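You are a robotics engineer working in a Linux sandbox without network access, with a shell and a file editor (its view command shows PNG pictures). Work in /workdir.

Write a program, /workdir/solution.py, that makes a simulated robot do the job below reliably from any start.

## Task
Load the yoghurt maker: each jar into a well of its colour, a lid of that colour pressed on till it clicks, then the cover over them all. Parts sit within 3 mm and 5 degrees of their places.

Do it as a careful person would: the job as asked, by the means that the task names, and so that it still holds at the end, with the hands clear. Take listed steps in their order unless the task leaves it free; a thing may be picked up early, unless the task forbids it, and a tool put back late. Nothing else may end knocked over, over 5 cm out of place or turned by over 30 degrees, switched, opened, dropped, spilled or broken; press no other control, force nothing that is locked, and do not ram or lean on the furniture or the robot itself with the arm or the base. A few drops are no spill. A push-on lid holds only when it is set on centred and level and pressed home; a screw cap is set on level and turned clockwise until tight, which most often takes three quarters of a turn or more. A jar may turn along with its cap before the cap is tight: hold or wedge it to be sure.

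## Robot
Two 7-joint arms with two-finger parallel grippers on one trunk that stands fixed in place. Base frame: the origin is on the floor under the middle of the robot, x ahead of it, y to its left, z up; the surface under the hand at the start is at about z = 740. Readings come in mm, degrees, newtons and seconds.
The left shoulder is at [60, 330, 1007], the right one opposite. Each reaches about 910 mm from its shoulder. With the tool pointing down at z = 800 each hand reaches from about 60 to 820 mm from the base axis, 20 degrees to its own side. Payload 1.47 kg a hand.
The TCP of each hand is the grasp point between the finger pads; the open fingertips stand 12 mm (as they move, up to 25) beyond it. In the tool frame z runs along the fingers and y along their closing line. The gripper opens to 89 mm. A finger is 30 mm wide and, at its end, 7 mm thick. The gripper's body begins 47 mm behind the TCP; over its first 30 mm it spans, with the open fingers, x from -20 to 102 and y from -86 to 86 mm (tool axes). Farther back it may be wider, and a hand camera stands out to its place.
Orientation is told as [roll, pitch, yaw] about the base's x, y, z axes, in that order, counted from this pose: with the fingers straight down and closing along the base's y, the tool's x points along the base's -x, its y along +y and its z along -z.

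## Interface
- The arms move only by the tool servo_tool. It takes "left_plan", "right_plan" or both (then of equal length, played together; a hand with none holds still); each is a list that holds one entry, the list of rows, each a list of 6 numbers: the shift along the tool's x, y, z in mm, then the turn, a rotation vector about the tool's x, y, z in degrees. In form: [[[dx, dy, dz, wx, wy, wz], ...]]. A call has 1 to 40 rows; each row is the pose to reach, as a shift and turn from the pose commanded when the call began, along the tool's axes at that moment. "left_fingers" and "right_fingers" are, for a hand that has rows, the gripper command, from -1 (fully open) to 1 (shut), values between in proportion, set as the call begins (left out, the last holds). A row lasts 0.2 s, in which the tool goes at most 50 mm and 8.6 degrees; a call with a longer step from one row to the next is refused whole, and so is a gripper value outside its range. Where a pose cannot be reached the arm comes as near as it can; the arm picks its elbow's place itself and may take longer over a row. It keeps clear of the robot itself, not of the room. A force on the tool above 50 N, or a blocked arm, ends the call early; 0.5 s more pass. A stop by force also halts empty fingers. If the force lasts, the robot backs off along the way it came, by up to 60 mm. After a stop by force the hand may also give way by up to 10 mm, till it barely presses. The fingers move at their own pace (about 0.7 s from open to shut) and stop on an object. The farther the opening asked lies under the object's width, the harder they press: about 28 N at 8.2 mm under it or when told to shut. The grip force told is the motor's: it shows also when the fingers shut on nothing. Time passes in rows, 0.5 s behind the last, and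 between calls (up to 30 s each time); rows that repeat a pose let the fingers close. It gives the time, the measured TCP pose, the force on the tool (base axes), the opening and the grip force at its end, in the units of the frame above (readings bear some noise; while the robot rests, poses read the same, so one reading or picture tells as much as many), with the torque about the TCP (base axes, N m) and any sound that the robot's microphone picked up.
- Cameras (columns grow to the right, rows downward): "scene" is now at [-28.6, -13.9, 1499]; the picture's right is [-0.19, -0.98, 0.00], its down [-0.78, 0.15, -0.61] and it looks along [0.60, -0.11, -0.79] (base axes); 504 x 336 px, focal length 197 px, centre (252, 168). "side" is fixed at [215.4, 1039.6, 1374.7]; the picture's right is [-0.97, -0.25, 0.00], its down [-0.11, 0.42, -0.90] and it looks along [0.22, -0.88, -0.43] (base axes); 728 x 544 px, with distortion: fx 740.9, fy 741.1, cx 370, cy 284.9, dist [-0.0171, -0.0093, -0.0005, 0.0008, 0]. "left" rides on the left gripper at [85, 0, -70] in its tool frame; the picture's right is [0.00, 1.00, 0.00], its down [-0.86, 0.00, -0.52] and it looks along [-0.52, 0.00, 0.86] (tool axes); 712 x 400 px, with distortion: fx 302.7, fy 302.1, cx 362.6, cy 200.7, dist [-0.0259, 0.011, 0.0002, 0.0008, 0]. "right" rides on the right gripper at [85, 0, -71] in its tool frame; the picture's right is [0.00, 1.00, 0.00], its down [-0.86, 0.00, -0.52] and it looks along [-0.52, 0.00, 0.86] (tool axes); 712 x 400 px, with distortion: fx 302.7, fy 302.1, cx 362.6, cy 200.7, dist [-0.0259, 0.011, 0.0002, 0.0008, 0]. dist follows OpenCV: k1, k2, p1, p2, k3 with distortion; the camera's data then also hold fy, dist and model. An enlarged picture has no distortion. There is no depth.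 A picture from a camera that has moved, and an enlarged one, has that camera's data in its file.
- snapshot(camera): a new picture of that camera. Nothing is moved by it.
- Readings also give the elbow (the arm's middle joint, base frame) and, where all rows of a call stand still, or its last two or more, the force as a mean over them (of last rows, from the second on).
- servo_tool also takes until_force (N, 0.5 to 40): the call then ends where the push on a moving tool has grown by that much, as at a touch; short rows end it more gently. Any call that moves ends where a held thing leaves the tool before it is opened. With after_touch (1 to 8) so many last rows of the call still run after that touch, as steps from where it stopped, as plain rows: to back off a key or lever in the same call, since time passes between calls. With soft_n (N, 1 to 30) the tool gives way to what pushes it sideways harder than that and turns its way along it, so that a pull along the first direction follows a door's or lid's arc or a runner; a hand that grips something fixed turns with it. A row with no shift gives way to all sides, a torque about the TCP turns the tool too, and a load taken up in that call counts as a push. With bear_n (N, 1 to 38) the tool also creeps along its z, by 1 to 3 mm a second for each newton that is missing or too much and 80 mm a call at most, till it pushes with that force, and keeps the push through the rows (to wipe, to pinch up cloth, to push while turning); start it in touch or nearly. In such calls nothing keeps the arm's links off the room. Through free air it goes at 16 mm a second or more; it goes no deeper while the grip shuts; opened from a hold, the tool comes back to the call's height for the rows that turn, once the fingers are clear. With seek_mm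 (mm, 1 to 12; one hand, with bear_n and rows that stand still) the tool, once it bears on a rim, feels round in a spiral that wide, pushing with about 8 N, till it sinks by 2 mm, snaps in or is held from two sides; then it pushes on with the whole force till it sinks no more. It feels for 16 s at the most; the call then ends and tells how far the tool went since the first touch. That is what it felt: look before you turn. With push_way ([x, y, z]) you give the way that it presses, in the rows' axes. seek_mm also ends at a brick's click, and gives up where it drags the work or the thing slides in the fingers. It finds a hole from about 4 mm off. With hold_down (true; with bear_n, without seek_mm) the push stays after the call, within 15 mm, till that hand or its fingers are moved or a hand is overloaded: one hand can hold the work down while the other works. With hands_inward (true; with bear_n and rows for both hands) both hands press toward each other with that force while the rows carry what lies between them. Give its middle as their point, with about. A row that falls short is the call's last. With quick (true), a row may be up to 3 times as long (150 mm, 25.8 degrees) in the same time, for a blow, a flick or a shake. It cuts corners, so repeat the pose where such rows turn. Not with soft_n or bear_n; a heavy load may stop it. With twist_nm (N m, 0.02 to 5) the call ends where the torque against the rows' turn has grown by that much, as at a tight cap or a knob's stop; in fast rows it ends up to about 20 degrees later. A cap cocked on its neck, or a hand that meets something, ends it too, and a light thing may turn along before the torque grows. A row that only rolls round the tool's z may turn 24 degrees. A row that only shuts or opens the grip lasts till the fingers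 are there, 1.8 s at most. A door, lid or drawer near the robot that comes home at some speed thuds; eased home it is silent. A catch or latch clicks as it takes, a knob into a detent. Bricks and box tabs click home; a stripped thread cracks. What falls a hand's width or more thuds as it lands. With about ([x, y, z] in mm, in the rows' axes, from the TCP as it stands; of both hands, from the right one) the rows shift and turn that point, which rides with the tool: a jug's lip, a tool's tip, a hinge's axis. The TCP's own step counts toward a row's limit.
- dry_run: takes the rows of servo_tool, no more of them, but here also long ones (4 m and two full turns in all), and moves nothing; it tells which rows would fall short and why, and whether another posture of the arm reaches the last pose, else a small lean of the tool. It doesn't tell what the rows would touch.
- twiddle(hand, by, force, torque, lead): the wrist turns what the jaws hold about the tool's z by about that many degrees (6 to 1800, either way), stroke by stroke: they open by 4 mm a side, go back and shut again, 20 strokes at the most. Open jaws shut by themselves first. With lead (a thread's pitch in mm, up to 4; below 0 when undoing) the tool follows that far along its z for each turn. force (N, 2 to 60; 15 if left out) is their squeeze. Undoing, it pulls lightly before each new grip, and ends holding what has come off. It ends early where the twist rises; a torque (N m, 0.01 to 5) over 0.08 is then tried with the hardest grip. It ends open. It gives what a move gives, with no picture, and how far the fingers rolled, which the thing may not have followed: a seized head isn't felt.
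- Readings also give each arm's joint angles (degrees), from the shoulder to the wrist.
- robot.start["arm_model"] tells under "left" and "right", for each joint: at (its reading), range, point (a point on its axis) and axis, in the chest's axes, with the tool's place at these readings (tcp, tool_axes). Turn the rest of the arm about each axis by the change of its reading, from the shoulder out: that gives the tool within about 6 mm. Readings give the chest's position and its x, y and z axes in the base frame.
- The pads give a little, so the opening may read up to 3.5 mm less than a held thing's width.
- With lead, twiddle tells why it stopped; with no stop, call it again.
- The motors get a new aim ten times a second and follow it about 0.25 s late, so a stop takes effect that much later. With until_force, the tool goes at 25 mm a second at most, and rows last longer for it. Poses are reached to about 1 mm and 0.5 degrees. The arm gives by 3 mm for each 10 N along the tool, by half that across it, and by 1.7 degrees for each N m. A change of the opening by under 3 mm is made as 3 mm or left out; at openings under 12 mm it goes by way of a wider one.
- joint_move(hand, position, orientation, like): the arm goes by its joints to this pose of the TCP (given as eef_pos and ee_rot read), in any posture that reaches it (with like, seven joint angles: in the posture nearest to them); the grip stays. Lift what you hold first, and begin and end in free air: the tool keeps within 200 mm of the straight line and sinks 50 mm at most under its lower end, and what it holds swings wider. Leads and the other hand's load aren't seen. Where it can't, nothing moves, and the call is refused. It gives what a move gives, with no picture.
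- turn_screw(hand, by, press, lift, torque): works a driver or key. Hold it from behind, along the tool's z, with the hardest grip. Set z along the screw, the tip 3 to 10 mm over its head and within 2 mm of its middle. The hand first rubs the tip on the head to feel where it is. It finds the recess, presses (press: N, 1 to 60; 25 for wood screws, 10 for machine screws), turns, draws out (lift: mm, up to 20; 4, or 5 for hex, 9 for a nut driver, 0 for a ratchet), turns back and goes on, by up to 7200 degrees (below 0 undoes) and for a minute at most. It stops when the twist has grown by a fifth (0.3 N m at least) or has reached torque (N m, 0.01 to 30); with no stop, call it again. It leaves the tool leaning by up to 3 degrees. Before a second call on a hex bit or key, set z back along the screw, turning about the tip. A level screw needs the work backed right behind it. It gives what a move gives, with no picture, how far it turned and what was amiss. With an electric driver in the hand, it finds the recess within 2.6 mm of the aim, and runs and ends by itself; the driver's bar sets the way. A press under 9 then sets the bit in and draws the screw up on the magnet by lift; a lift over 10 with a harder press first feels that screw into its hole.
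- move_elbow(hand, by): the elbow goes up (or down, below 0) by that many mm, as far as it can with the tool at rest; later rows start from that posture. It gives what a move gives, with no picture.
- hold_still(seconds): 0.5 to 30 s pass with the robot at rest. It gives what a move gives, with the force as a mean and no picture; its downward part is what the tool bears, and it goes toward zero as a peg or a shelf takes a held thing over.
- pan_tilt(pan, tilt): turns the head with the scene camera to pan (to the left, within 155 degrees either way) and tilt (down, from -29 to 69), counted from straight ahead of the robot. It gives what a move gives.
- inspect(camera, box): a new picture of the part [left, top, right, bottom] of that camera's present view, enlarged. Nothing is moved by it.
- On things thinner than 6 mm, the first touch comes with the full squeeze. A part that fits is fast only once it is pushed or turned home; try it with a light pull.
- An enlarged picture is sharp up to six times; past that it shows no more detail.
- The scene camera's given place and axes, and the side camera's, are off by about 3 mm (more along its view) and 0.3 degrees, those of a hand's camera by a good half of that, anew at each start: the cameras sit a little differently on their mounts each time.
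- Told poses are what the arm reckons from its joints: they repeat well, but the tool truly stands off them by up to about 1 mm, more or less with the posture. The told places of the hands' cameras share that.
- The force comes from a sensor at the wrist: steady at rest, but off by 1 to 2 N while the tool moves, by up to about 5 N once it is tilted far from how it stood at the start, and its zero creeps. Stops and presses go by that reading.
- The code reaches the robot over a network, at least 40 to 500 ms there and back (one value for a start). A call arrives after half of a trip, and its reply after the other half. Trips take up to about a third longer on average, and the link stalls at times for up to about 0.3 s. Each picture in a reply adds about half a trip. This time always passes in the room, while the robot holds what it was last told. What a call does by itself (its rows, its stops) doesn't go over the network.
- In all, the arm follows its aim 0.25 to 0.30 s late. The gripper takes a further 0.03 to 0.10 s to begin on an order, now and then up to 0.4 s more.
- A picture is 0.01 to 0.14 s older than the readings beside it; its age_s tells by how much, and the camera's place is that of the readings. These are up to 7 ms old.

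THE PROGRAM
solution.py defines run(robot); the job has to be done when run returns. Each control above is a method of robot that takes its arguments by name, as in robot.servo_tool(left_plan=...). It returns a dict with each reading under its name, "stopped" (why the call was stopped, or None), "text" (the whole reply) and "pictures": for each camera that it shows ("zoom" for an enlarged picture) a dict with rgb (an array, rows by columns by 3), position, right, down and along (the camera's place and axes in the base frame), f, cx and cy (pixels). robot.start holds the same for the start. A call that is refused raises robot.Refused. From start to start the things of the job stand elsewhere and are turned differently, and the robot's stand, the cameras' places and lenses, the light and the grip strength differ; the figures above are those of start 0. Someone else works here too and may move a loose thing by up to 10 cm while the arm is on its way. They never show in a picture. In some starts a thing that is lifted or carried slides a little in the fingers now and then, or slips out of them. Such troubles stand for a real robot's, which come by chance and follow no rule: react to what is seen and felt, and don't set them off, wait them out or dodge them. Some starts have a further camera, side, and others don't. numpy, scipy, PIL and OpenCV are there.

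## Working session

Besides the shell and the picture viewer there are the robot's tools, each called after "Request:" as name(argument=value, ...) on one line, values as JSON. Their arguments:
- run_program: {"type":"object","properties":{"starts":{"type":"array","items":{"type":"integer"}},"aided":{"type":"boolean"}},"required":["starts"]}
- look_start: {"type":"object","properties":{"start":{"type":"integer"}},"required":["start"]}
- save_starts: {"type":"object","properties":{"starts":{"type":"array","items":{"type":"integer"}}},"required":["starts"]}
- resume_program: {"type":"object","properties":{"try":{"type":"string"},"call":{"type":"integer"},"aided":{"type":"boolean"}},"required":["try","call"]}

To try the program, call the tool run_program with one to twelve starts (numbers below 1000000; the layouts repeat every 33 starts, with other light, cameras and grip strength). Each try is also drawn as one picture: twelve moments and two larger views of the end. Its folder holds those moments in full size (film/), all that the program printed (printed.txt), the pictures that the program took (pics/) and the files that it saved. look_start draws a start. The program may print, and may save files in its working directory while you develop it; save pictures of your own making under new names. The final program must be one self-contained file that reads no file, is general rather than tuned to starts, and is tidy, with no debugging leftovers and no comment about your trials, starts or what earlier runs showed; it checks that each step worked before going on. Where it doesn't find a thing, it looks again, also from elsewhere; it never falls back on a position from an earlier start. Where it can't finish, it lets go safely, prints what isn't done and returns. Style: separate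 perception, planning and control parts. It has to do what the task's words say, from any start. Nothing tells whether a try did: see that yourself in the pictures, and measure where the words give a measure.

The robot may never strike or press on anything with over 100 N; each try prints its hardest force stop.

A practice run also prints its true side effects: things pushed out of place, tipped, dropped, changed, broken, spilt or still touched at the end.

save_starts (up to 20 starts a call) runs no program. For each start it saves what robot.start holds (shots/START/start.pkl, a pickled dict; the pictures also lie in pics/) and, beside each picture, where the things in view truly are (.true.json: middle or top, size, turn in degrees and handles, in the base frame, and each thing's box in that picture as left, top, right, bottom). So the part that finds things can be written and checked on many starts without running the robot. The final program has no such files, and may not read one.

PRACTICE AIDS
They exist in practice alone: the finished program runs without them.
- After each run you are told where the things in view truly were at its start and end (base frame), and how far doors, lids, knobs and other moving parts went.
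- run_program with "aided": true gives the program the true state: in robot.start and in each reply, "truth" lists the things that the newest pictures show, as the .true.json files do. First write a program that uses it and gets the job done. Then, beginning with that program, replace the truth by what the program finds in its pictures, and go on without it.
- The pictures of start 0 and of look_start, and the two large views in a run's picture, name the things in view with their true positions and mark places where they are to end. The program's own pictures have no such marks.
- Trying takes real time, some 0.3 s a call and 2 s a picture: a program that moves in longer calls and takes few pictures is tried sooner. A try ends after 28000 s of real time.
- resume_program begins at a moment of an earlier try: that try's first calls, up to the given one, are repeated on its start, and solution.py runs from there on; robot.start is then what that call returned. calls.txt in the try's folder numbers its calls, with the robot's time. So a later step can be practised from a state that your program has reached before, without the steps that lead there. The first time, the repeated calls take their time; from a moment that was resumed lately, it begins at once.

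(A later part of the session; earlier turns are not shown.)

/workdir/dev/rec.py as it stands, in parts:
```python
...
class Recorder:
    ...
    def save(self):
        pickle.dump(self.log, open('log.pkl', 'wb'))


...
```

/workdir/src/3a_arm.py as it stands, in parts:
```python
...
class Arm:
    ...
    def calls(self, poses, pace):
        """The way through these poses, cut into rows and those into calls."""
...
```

View /workdir/runs/025_start79/film.png

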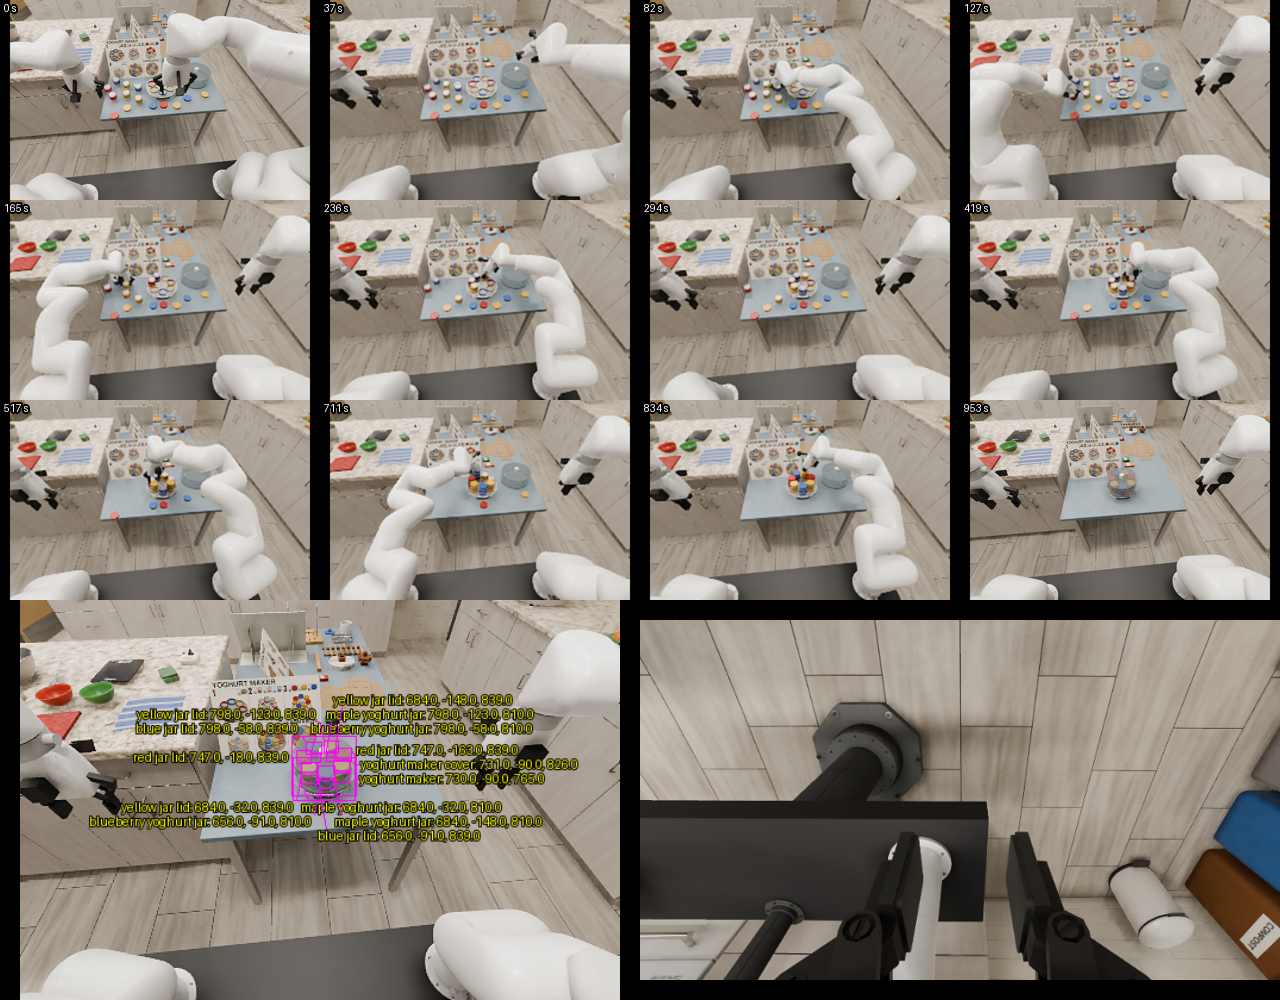

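View /workdir/runs/025_start89/film.png

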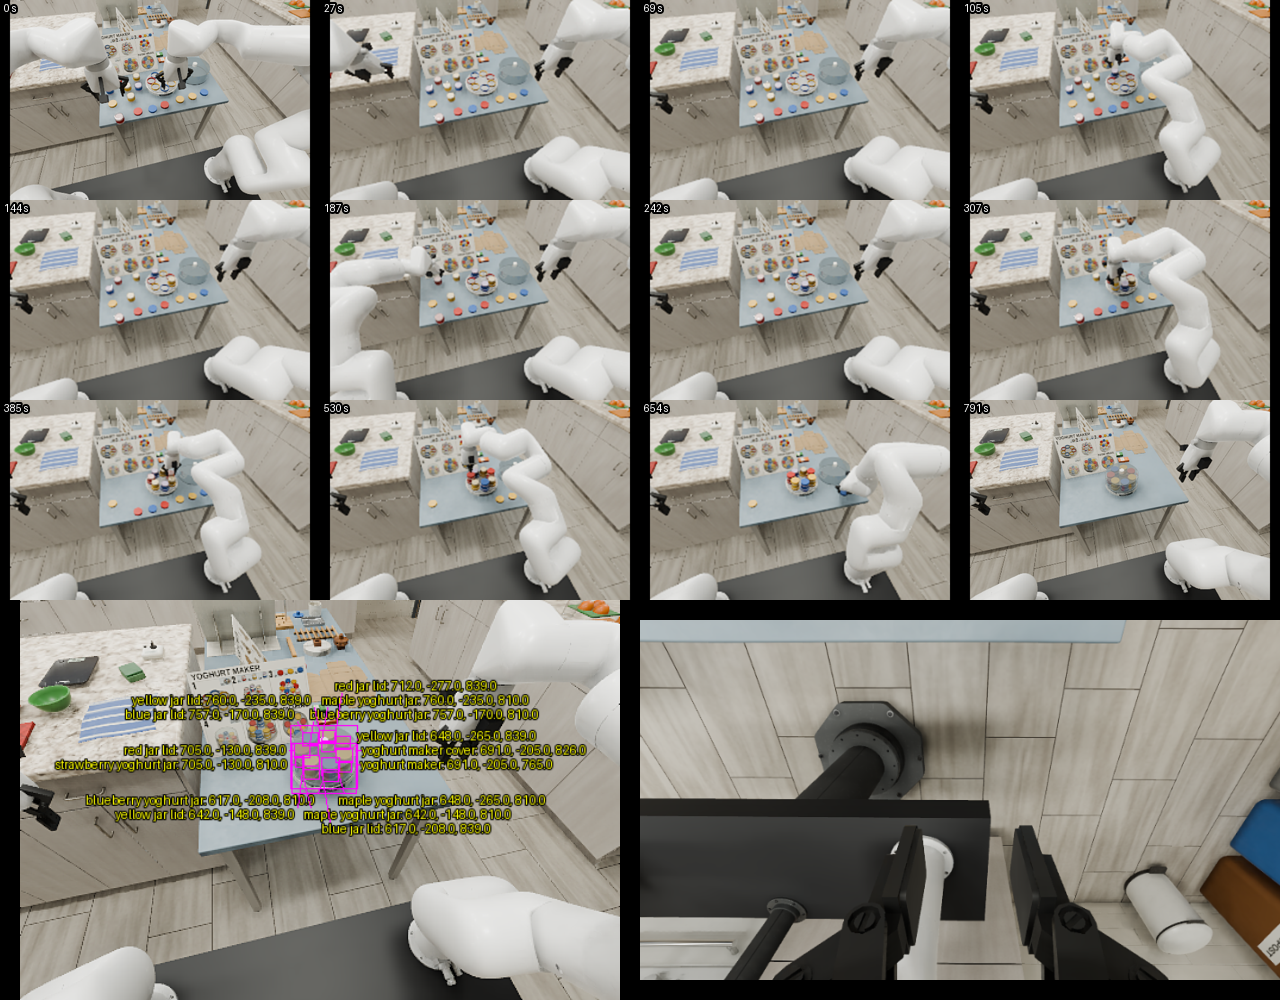

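```bash
cd /workdir; cp solution.py dev/solution_final_v1.py; ls runs/025_start89; cat runs/025_start89/printed.txt; head -c 1500 runs/025_start89/calls.txt; ls runs/025_start89/pics | wc -l; df -h . | tail -1
```

```text
calls.txt
film
film.png
pics
printed.txt
solution.py
Setback: something is in the fingers' way to the red jar
1 4.5 s servo_tool
2 7.3 s servo_tool
3 11.8 s servo_tool
4 14.6 s servo_tool
5 17.3 s servo_tool
6 17.4 s snapshot
7 19.1 s servo_tool
8 19.2 s snapshot
9 21.3 s servo_tool
10 21.4 s snapshot
11 23.1 s servo_tool
12 23.2 s snapshot
13 25.4 s servo_tool
14 25.5 s snapshot
15 27.2 s servo_tool
16 27.3 s snapshot
17 30.2 s servo_tool
18 32.8 s servo_tool
19 33.0 s snapshot
20 34.9 s servo_tool
21 35.0 s snapshot
22 36.9 s servo_tool
23 37.0 s snapshot
24 38.7 s servo_tool
25 38.8 s snapshot
26 41.4 s servo_tool
27 41.5 s snapshot
28 44.1 s servo_tool
29 68.9 s dry_run
30 69.4 s dry_run
31 69.5 s dry_run
32 73.3 s servo_tool
33 73.5 s snapshot
34 75.0 s servo_tool
35 78.5 s servo_tool
36 80.1 s servo_tool
37 80.2 s snapshot
38 80.7 s dry_run
39 82.6 s servo_tool
40 85.7 s servo_tool
41 85.8 s snapshot
42 87.1 s servo_tool
43 88.8 s servo_tool
44 88.9 s snapshot
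45 94.3 s servo_tool
46 94.4 s snapshot
47 95.9 s servo_tool
48 97.8 s servo_tool
49 99.2 s servo_tool
50 99.3 s snapshot
51 103.2 s dry_run
52 103.8 s dry_run
53 104.1 s dry_run
54 105.4 s servo_tool
55 108.4 s servo_tool
56 108.5 s snapshot
57 110.2 s servo_tool
58 113.6 s servo_tool
59 115.5 s servo_tool
60 115.6 s snapshot
61 116.2 s dry_run
62 118.5 s servo_tool
63 122.2 s servo_tool
64 122.3 s snapshot
65 123.8 s servo_tool
66 128.1 s servo_tool
67 128.2 s snapshot
68 133.1 s servo_tool
69 133.2 s snapshot
70 134.8 s servo_tool
71 136.7 s servo_tool
72 138.1 s servo_tool
73 138.2 s snapshot
74 144.5 s servo_tool
75 238
/dev/vda        252G  5.9G   76G   8% /
```

```bash
cd /workdir; python3 - <<'E'
import glob,re,os
for s in (88,89):
    L=[l.split() for l in open(f'runs/025_start{s}/calls.txt')]
    names=''.join({'servo_tool':'m','snapshot':'P','dry_run':'d','joint_move':'J'}[l[3]] for l in L)
    print(s, names)
    for m in re.finditer('(m+P){5,6}m',names):
        if 'd' not in m.group(0) and m.group(0).count('mPmPmPmP'): print(' survey at', m.start()+1, L[m.start()])
    print(sorted(os.listdir(f'runs/025_start{s}/pics'))[:6])
E
```

```text
88 mmmmmPmPmPmPmPmPmmPmPmPmPmPmdddmPmmmPdmmPmmPmPmmmPdddmPmmmPdmmPmmPmPmmmPmdddmPmmmPdmmPmmPmPmPmmmPmdddmPmmmPdmmPmmPmPmmmPmdddmPmmmPdmmPmmPmPmPmmmPdddmmPmmmmmJmPmPmPmPmPmPmmPmPmPmPmPmdddmPmmmPdmmPmmPmPmmmPmdddmPmmmPdmmPmmPmPmmmPdddmPmmmPdmmPmmPmPmmmPmmmmmmmmmdddmPmmmPdmmPmmPmPmPmmmPmmmmmmmmmmmdddmPmmmPdmmPmmPmPmPmmmPmmmmmmmmmmmmdddmPmmmPdmmPmmPmPmmmPmmmmmmmmmdddmPmmmPdmmPmmPmPmPmmmPmmmmmmmmdddmPmmmPdmmPmmPmPmmmPmmmmmmmmmdddmPmmmPdmmPmmPmPmPmPmmPmmmPmmmmmmmmmmdddmPmmmPdmmPmmPmPmmmPm
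 survey at 1 ['1', '4.4', 's', 'servo_tool']
 survey at 18 ['18', '33.0', 's', 'servo_tool']
 survey at 158 ['158', '297.7', 's', 'servo_tool']
 survey at 171 ['171', '313.6', 's', 'servo_tool']
 survey at 433 ['433', '754.5', 's', 'servo_tool']
['000_left.json', '000_left.png', '000_right.json', '000_right.png', '000_scene.json', '000_scene.png']
89 mmmmmPmPmPmPmPmPmmPmPmPmPmPmdddmPmmmPdmmPmmPmPmmmPdddmmPmmmPdmmPmmPmPmmmPmdddmPmmmPdmmPmmPmPmmmPdddmmPmmmmmPmPmPmPmPmPmmPmPmPmPmPmdddmPmmmPdmmPmmPmPmmmPmdddmPmmmPdmmPmmPmPmmmPdddmmPmmmPdmmPmmPmPmmmPdddmmPmmmPdmmPmmPmPmmmPdddmmPmmmPdmmPmmPmPmmmPmmmmmmmmmdddmPmmmPdmmPmmPmPmmmPmmmmmmmmdddmPmmmPdmmPmmPmPmPmmmPmmmmmmmmmdddmPmmmPdmmPmmPmPmmmPmmmmmmmmdddmPmmmPdmmPmmPmPmPmmmPmmmmmmmmmmdddmPmmmPdmmPmmPmPmmmPmmmmmmmmmmmmdddmPmmmPdmmPmmPmPmmmPmmmmmmmmmmmdddmPmmmPdmmPmmPmPmmmPm
 survey at 1 ['1', '4.5', 's', 'servo_tool']
 survey at 18 ['18', '32.8', 's', 'servo_tool']
 survey at 100 ['100', '183.4', 's', 'servo_tool']
 survey at 119 ['119', '213.6', 's', 'servo_tool']
['000_left.json', '000_left.png', '000_right.json', '000_right.png', '000_scene.json', '000_scene.png']
```

```bash
cd /workdir; ls runs/025_start89/pics | grep png | sed -n 24,42p | tr '\n' ' '; echo; ls runs/025_start88/pics | grep png | sed -n 40,52p | tr '\n' ' '; echo; sed -n 96,112p runs/025_start89/calls.txt | tr '\n' ';'; echo; sed -n 145,162p runs/025_start88/calls.txt | tr '\n' ';'
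```

```text
080_right.png 083_right.png 086_right.png 090_right.png 097_left.png 102_left.png 107_left.png 110_left.png 113_left.png 117_left.png 124_left.png 131_left.png 133_left.png 135_left.png 137_left.png 140_left.png 142_left.png 145_right.png 147_right.png 
145_right.png 152_left.png 157_left.png 161_left.png 165_left.png 167_left.png 169_left.png 173_left.png 180_left.png 189_left.png 191_left.png 193_left.png 195_left.png 
96 179.6 s snapshot;97 181.3 s dry_run;98 181.8 s dry_run;99 182.2 s dry_run;100 183.4 s servo_tool;101 187.1 s servo_tool;102 187.2 s snapshot;103 188.5 s servo_tool;104 191.0 s servo_tool;105 193.2 s servo_tool;106 197.9 s servo_tool;107 200.6 s servo_tool;108 200.7 s snapshot;109 202.4 s servo_tool;110 202.6 s snapshot;111 204.7 s servo_tool;112 204.8 s snapshot;
145 273.2 s snapshot;146 274.6 s dry_run;147 275.2 s dry_run;148 275.5 s dry_run;149 276.8 s servo_tool;150 279.8 s servo_tool;151 280.0 s snapshot;152 281.5 s servo_tool;153 284.9 s servo_tool;154 286.8 s servo_tool;155 288.7 s servo_tool;156 293.5 s servo_tool;157 295.1 s joint_move;158 297.7 s servo_tool;159 297.9 s snapshot;160 299.6 s servo_tool;161 299.8 s snapshot;162 301.9 s servo_tool;
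```

```bash
cd /workdir; python3 - <<'E'
from PIL import Image
import json,glob
def row(s, n0):
    fs=sorted(f for f in glob.glob(f'runs/025_start{s}/pics/*.png') if not f.split('/')[-1].startswith('000'))
    calls=[l.split() for l in open(f'runs/025_start{s}/calls.txt') if 'snapshot' in l]
    i=[k for k,c in enumerate(calls) if int(c[0])==n0][0]
    print(s,[(fs[k].split('/')[-1],calls[k][0]) for k in (i,i+1,i+5)])
    return [Image.open(fs[k]) for k in (i,i+5)]
W=Image.new('RGB',(1424,800))
for r,(s,n) in enumerate(((89,102),(88,151))):
    for c,im in enumerate(row(s,n)): W.paste(im,(712*c,400*r))
W.save('/tmp/two.png')
E
```

```text
89 [('124_left.png', '102'), ('131_left.png', '108'), ('140_left.png', '116')]
88 [('180_left.png', '151'), ('189_left.png', '159'), ('197_left.png', '167')]
```

View /tmp/two.png

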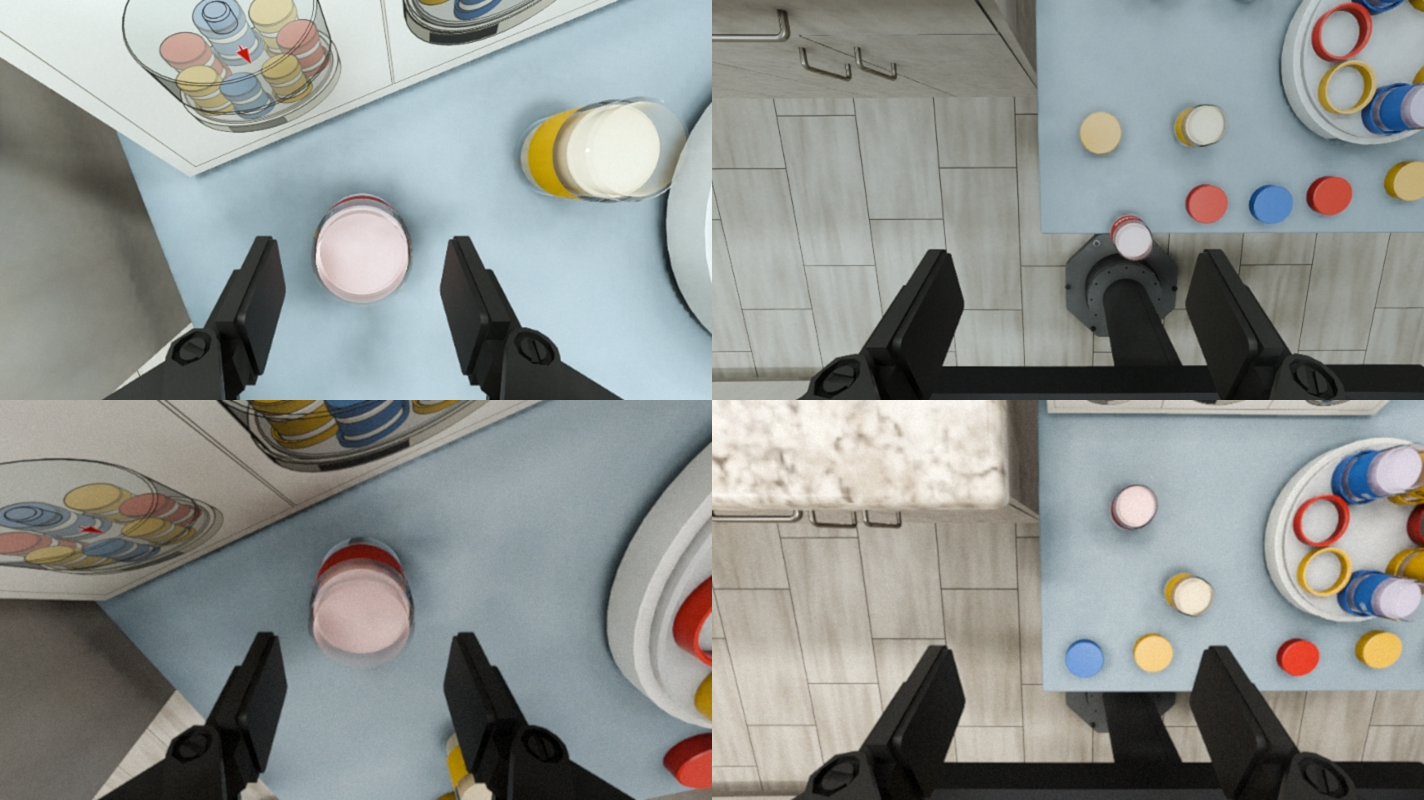

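```bash
cd /workdir; python3 - <<'E'
from PIL import Image
import glob
def pics(s):
    fs=sorted(f for f in glob.glob(f'runs/025_start{s}/pics/*.png') if not f.split('/')[-1].startswith('000'))
    calls=[int(l.split()[0]) for l in open(f'runs/025_start{s}/calls.txt') if 'snapshot' in l]
    return dict(zip(calls,fs))
W=Image.new('RGB',(1424,800))
a,b=pics(89),pics(88)
for k,f in enumerate((a[8],a[110],b[8],b[161])): W.paste(Image.open(f),(712*(k%2),400*(k//2)))
W.save('/tmp/two.png')
E
```

```text
(no output)
```

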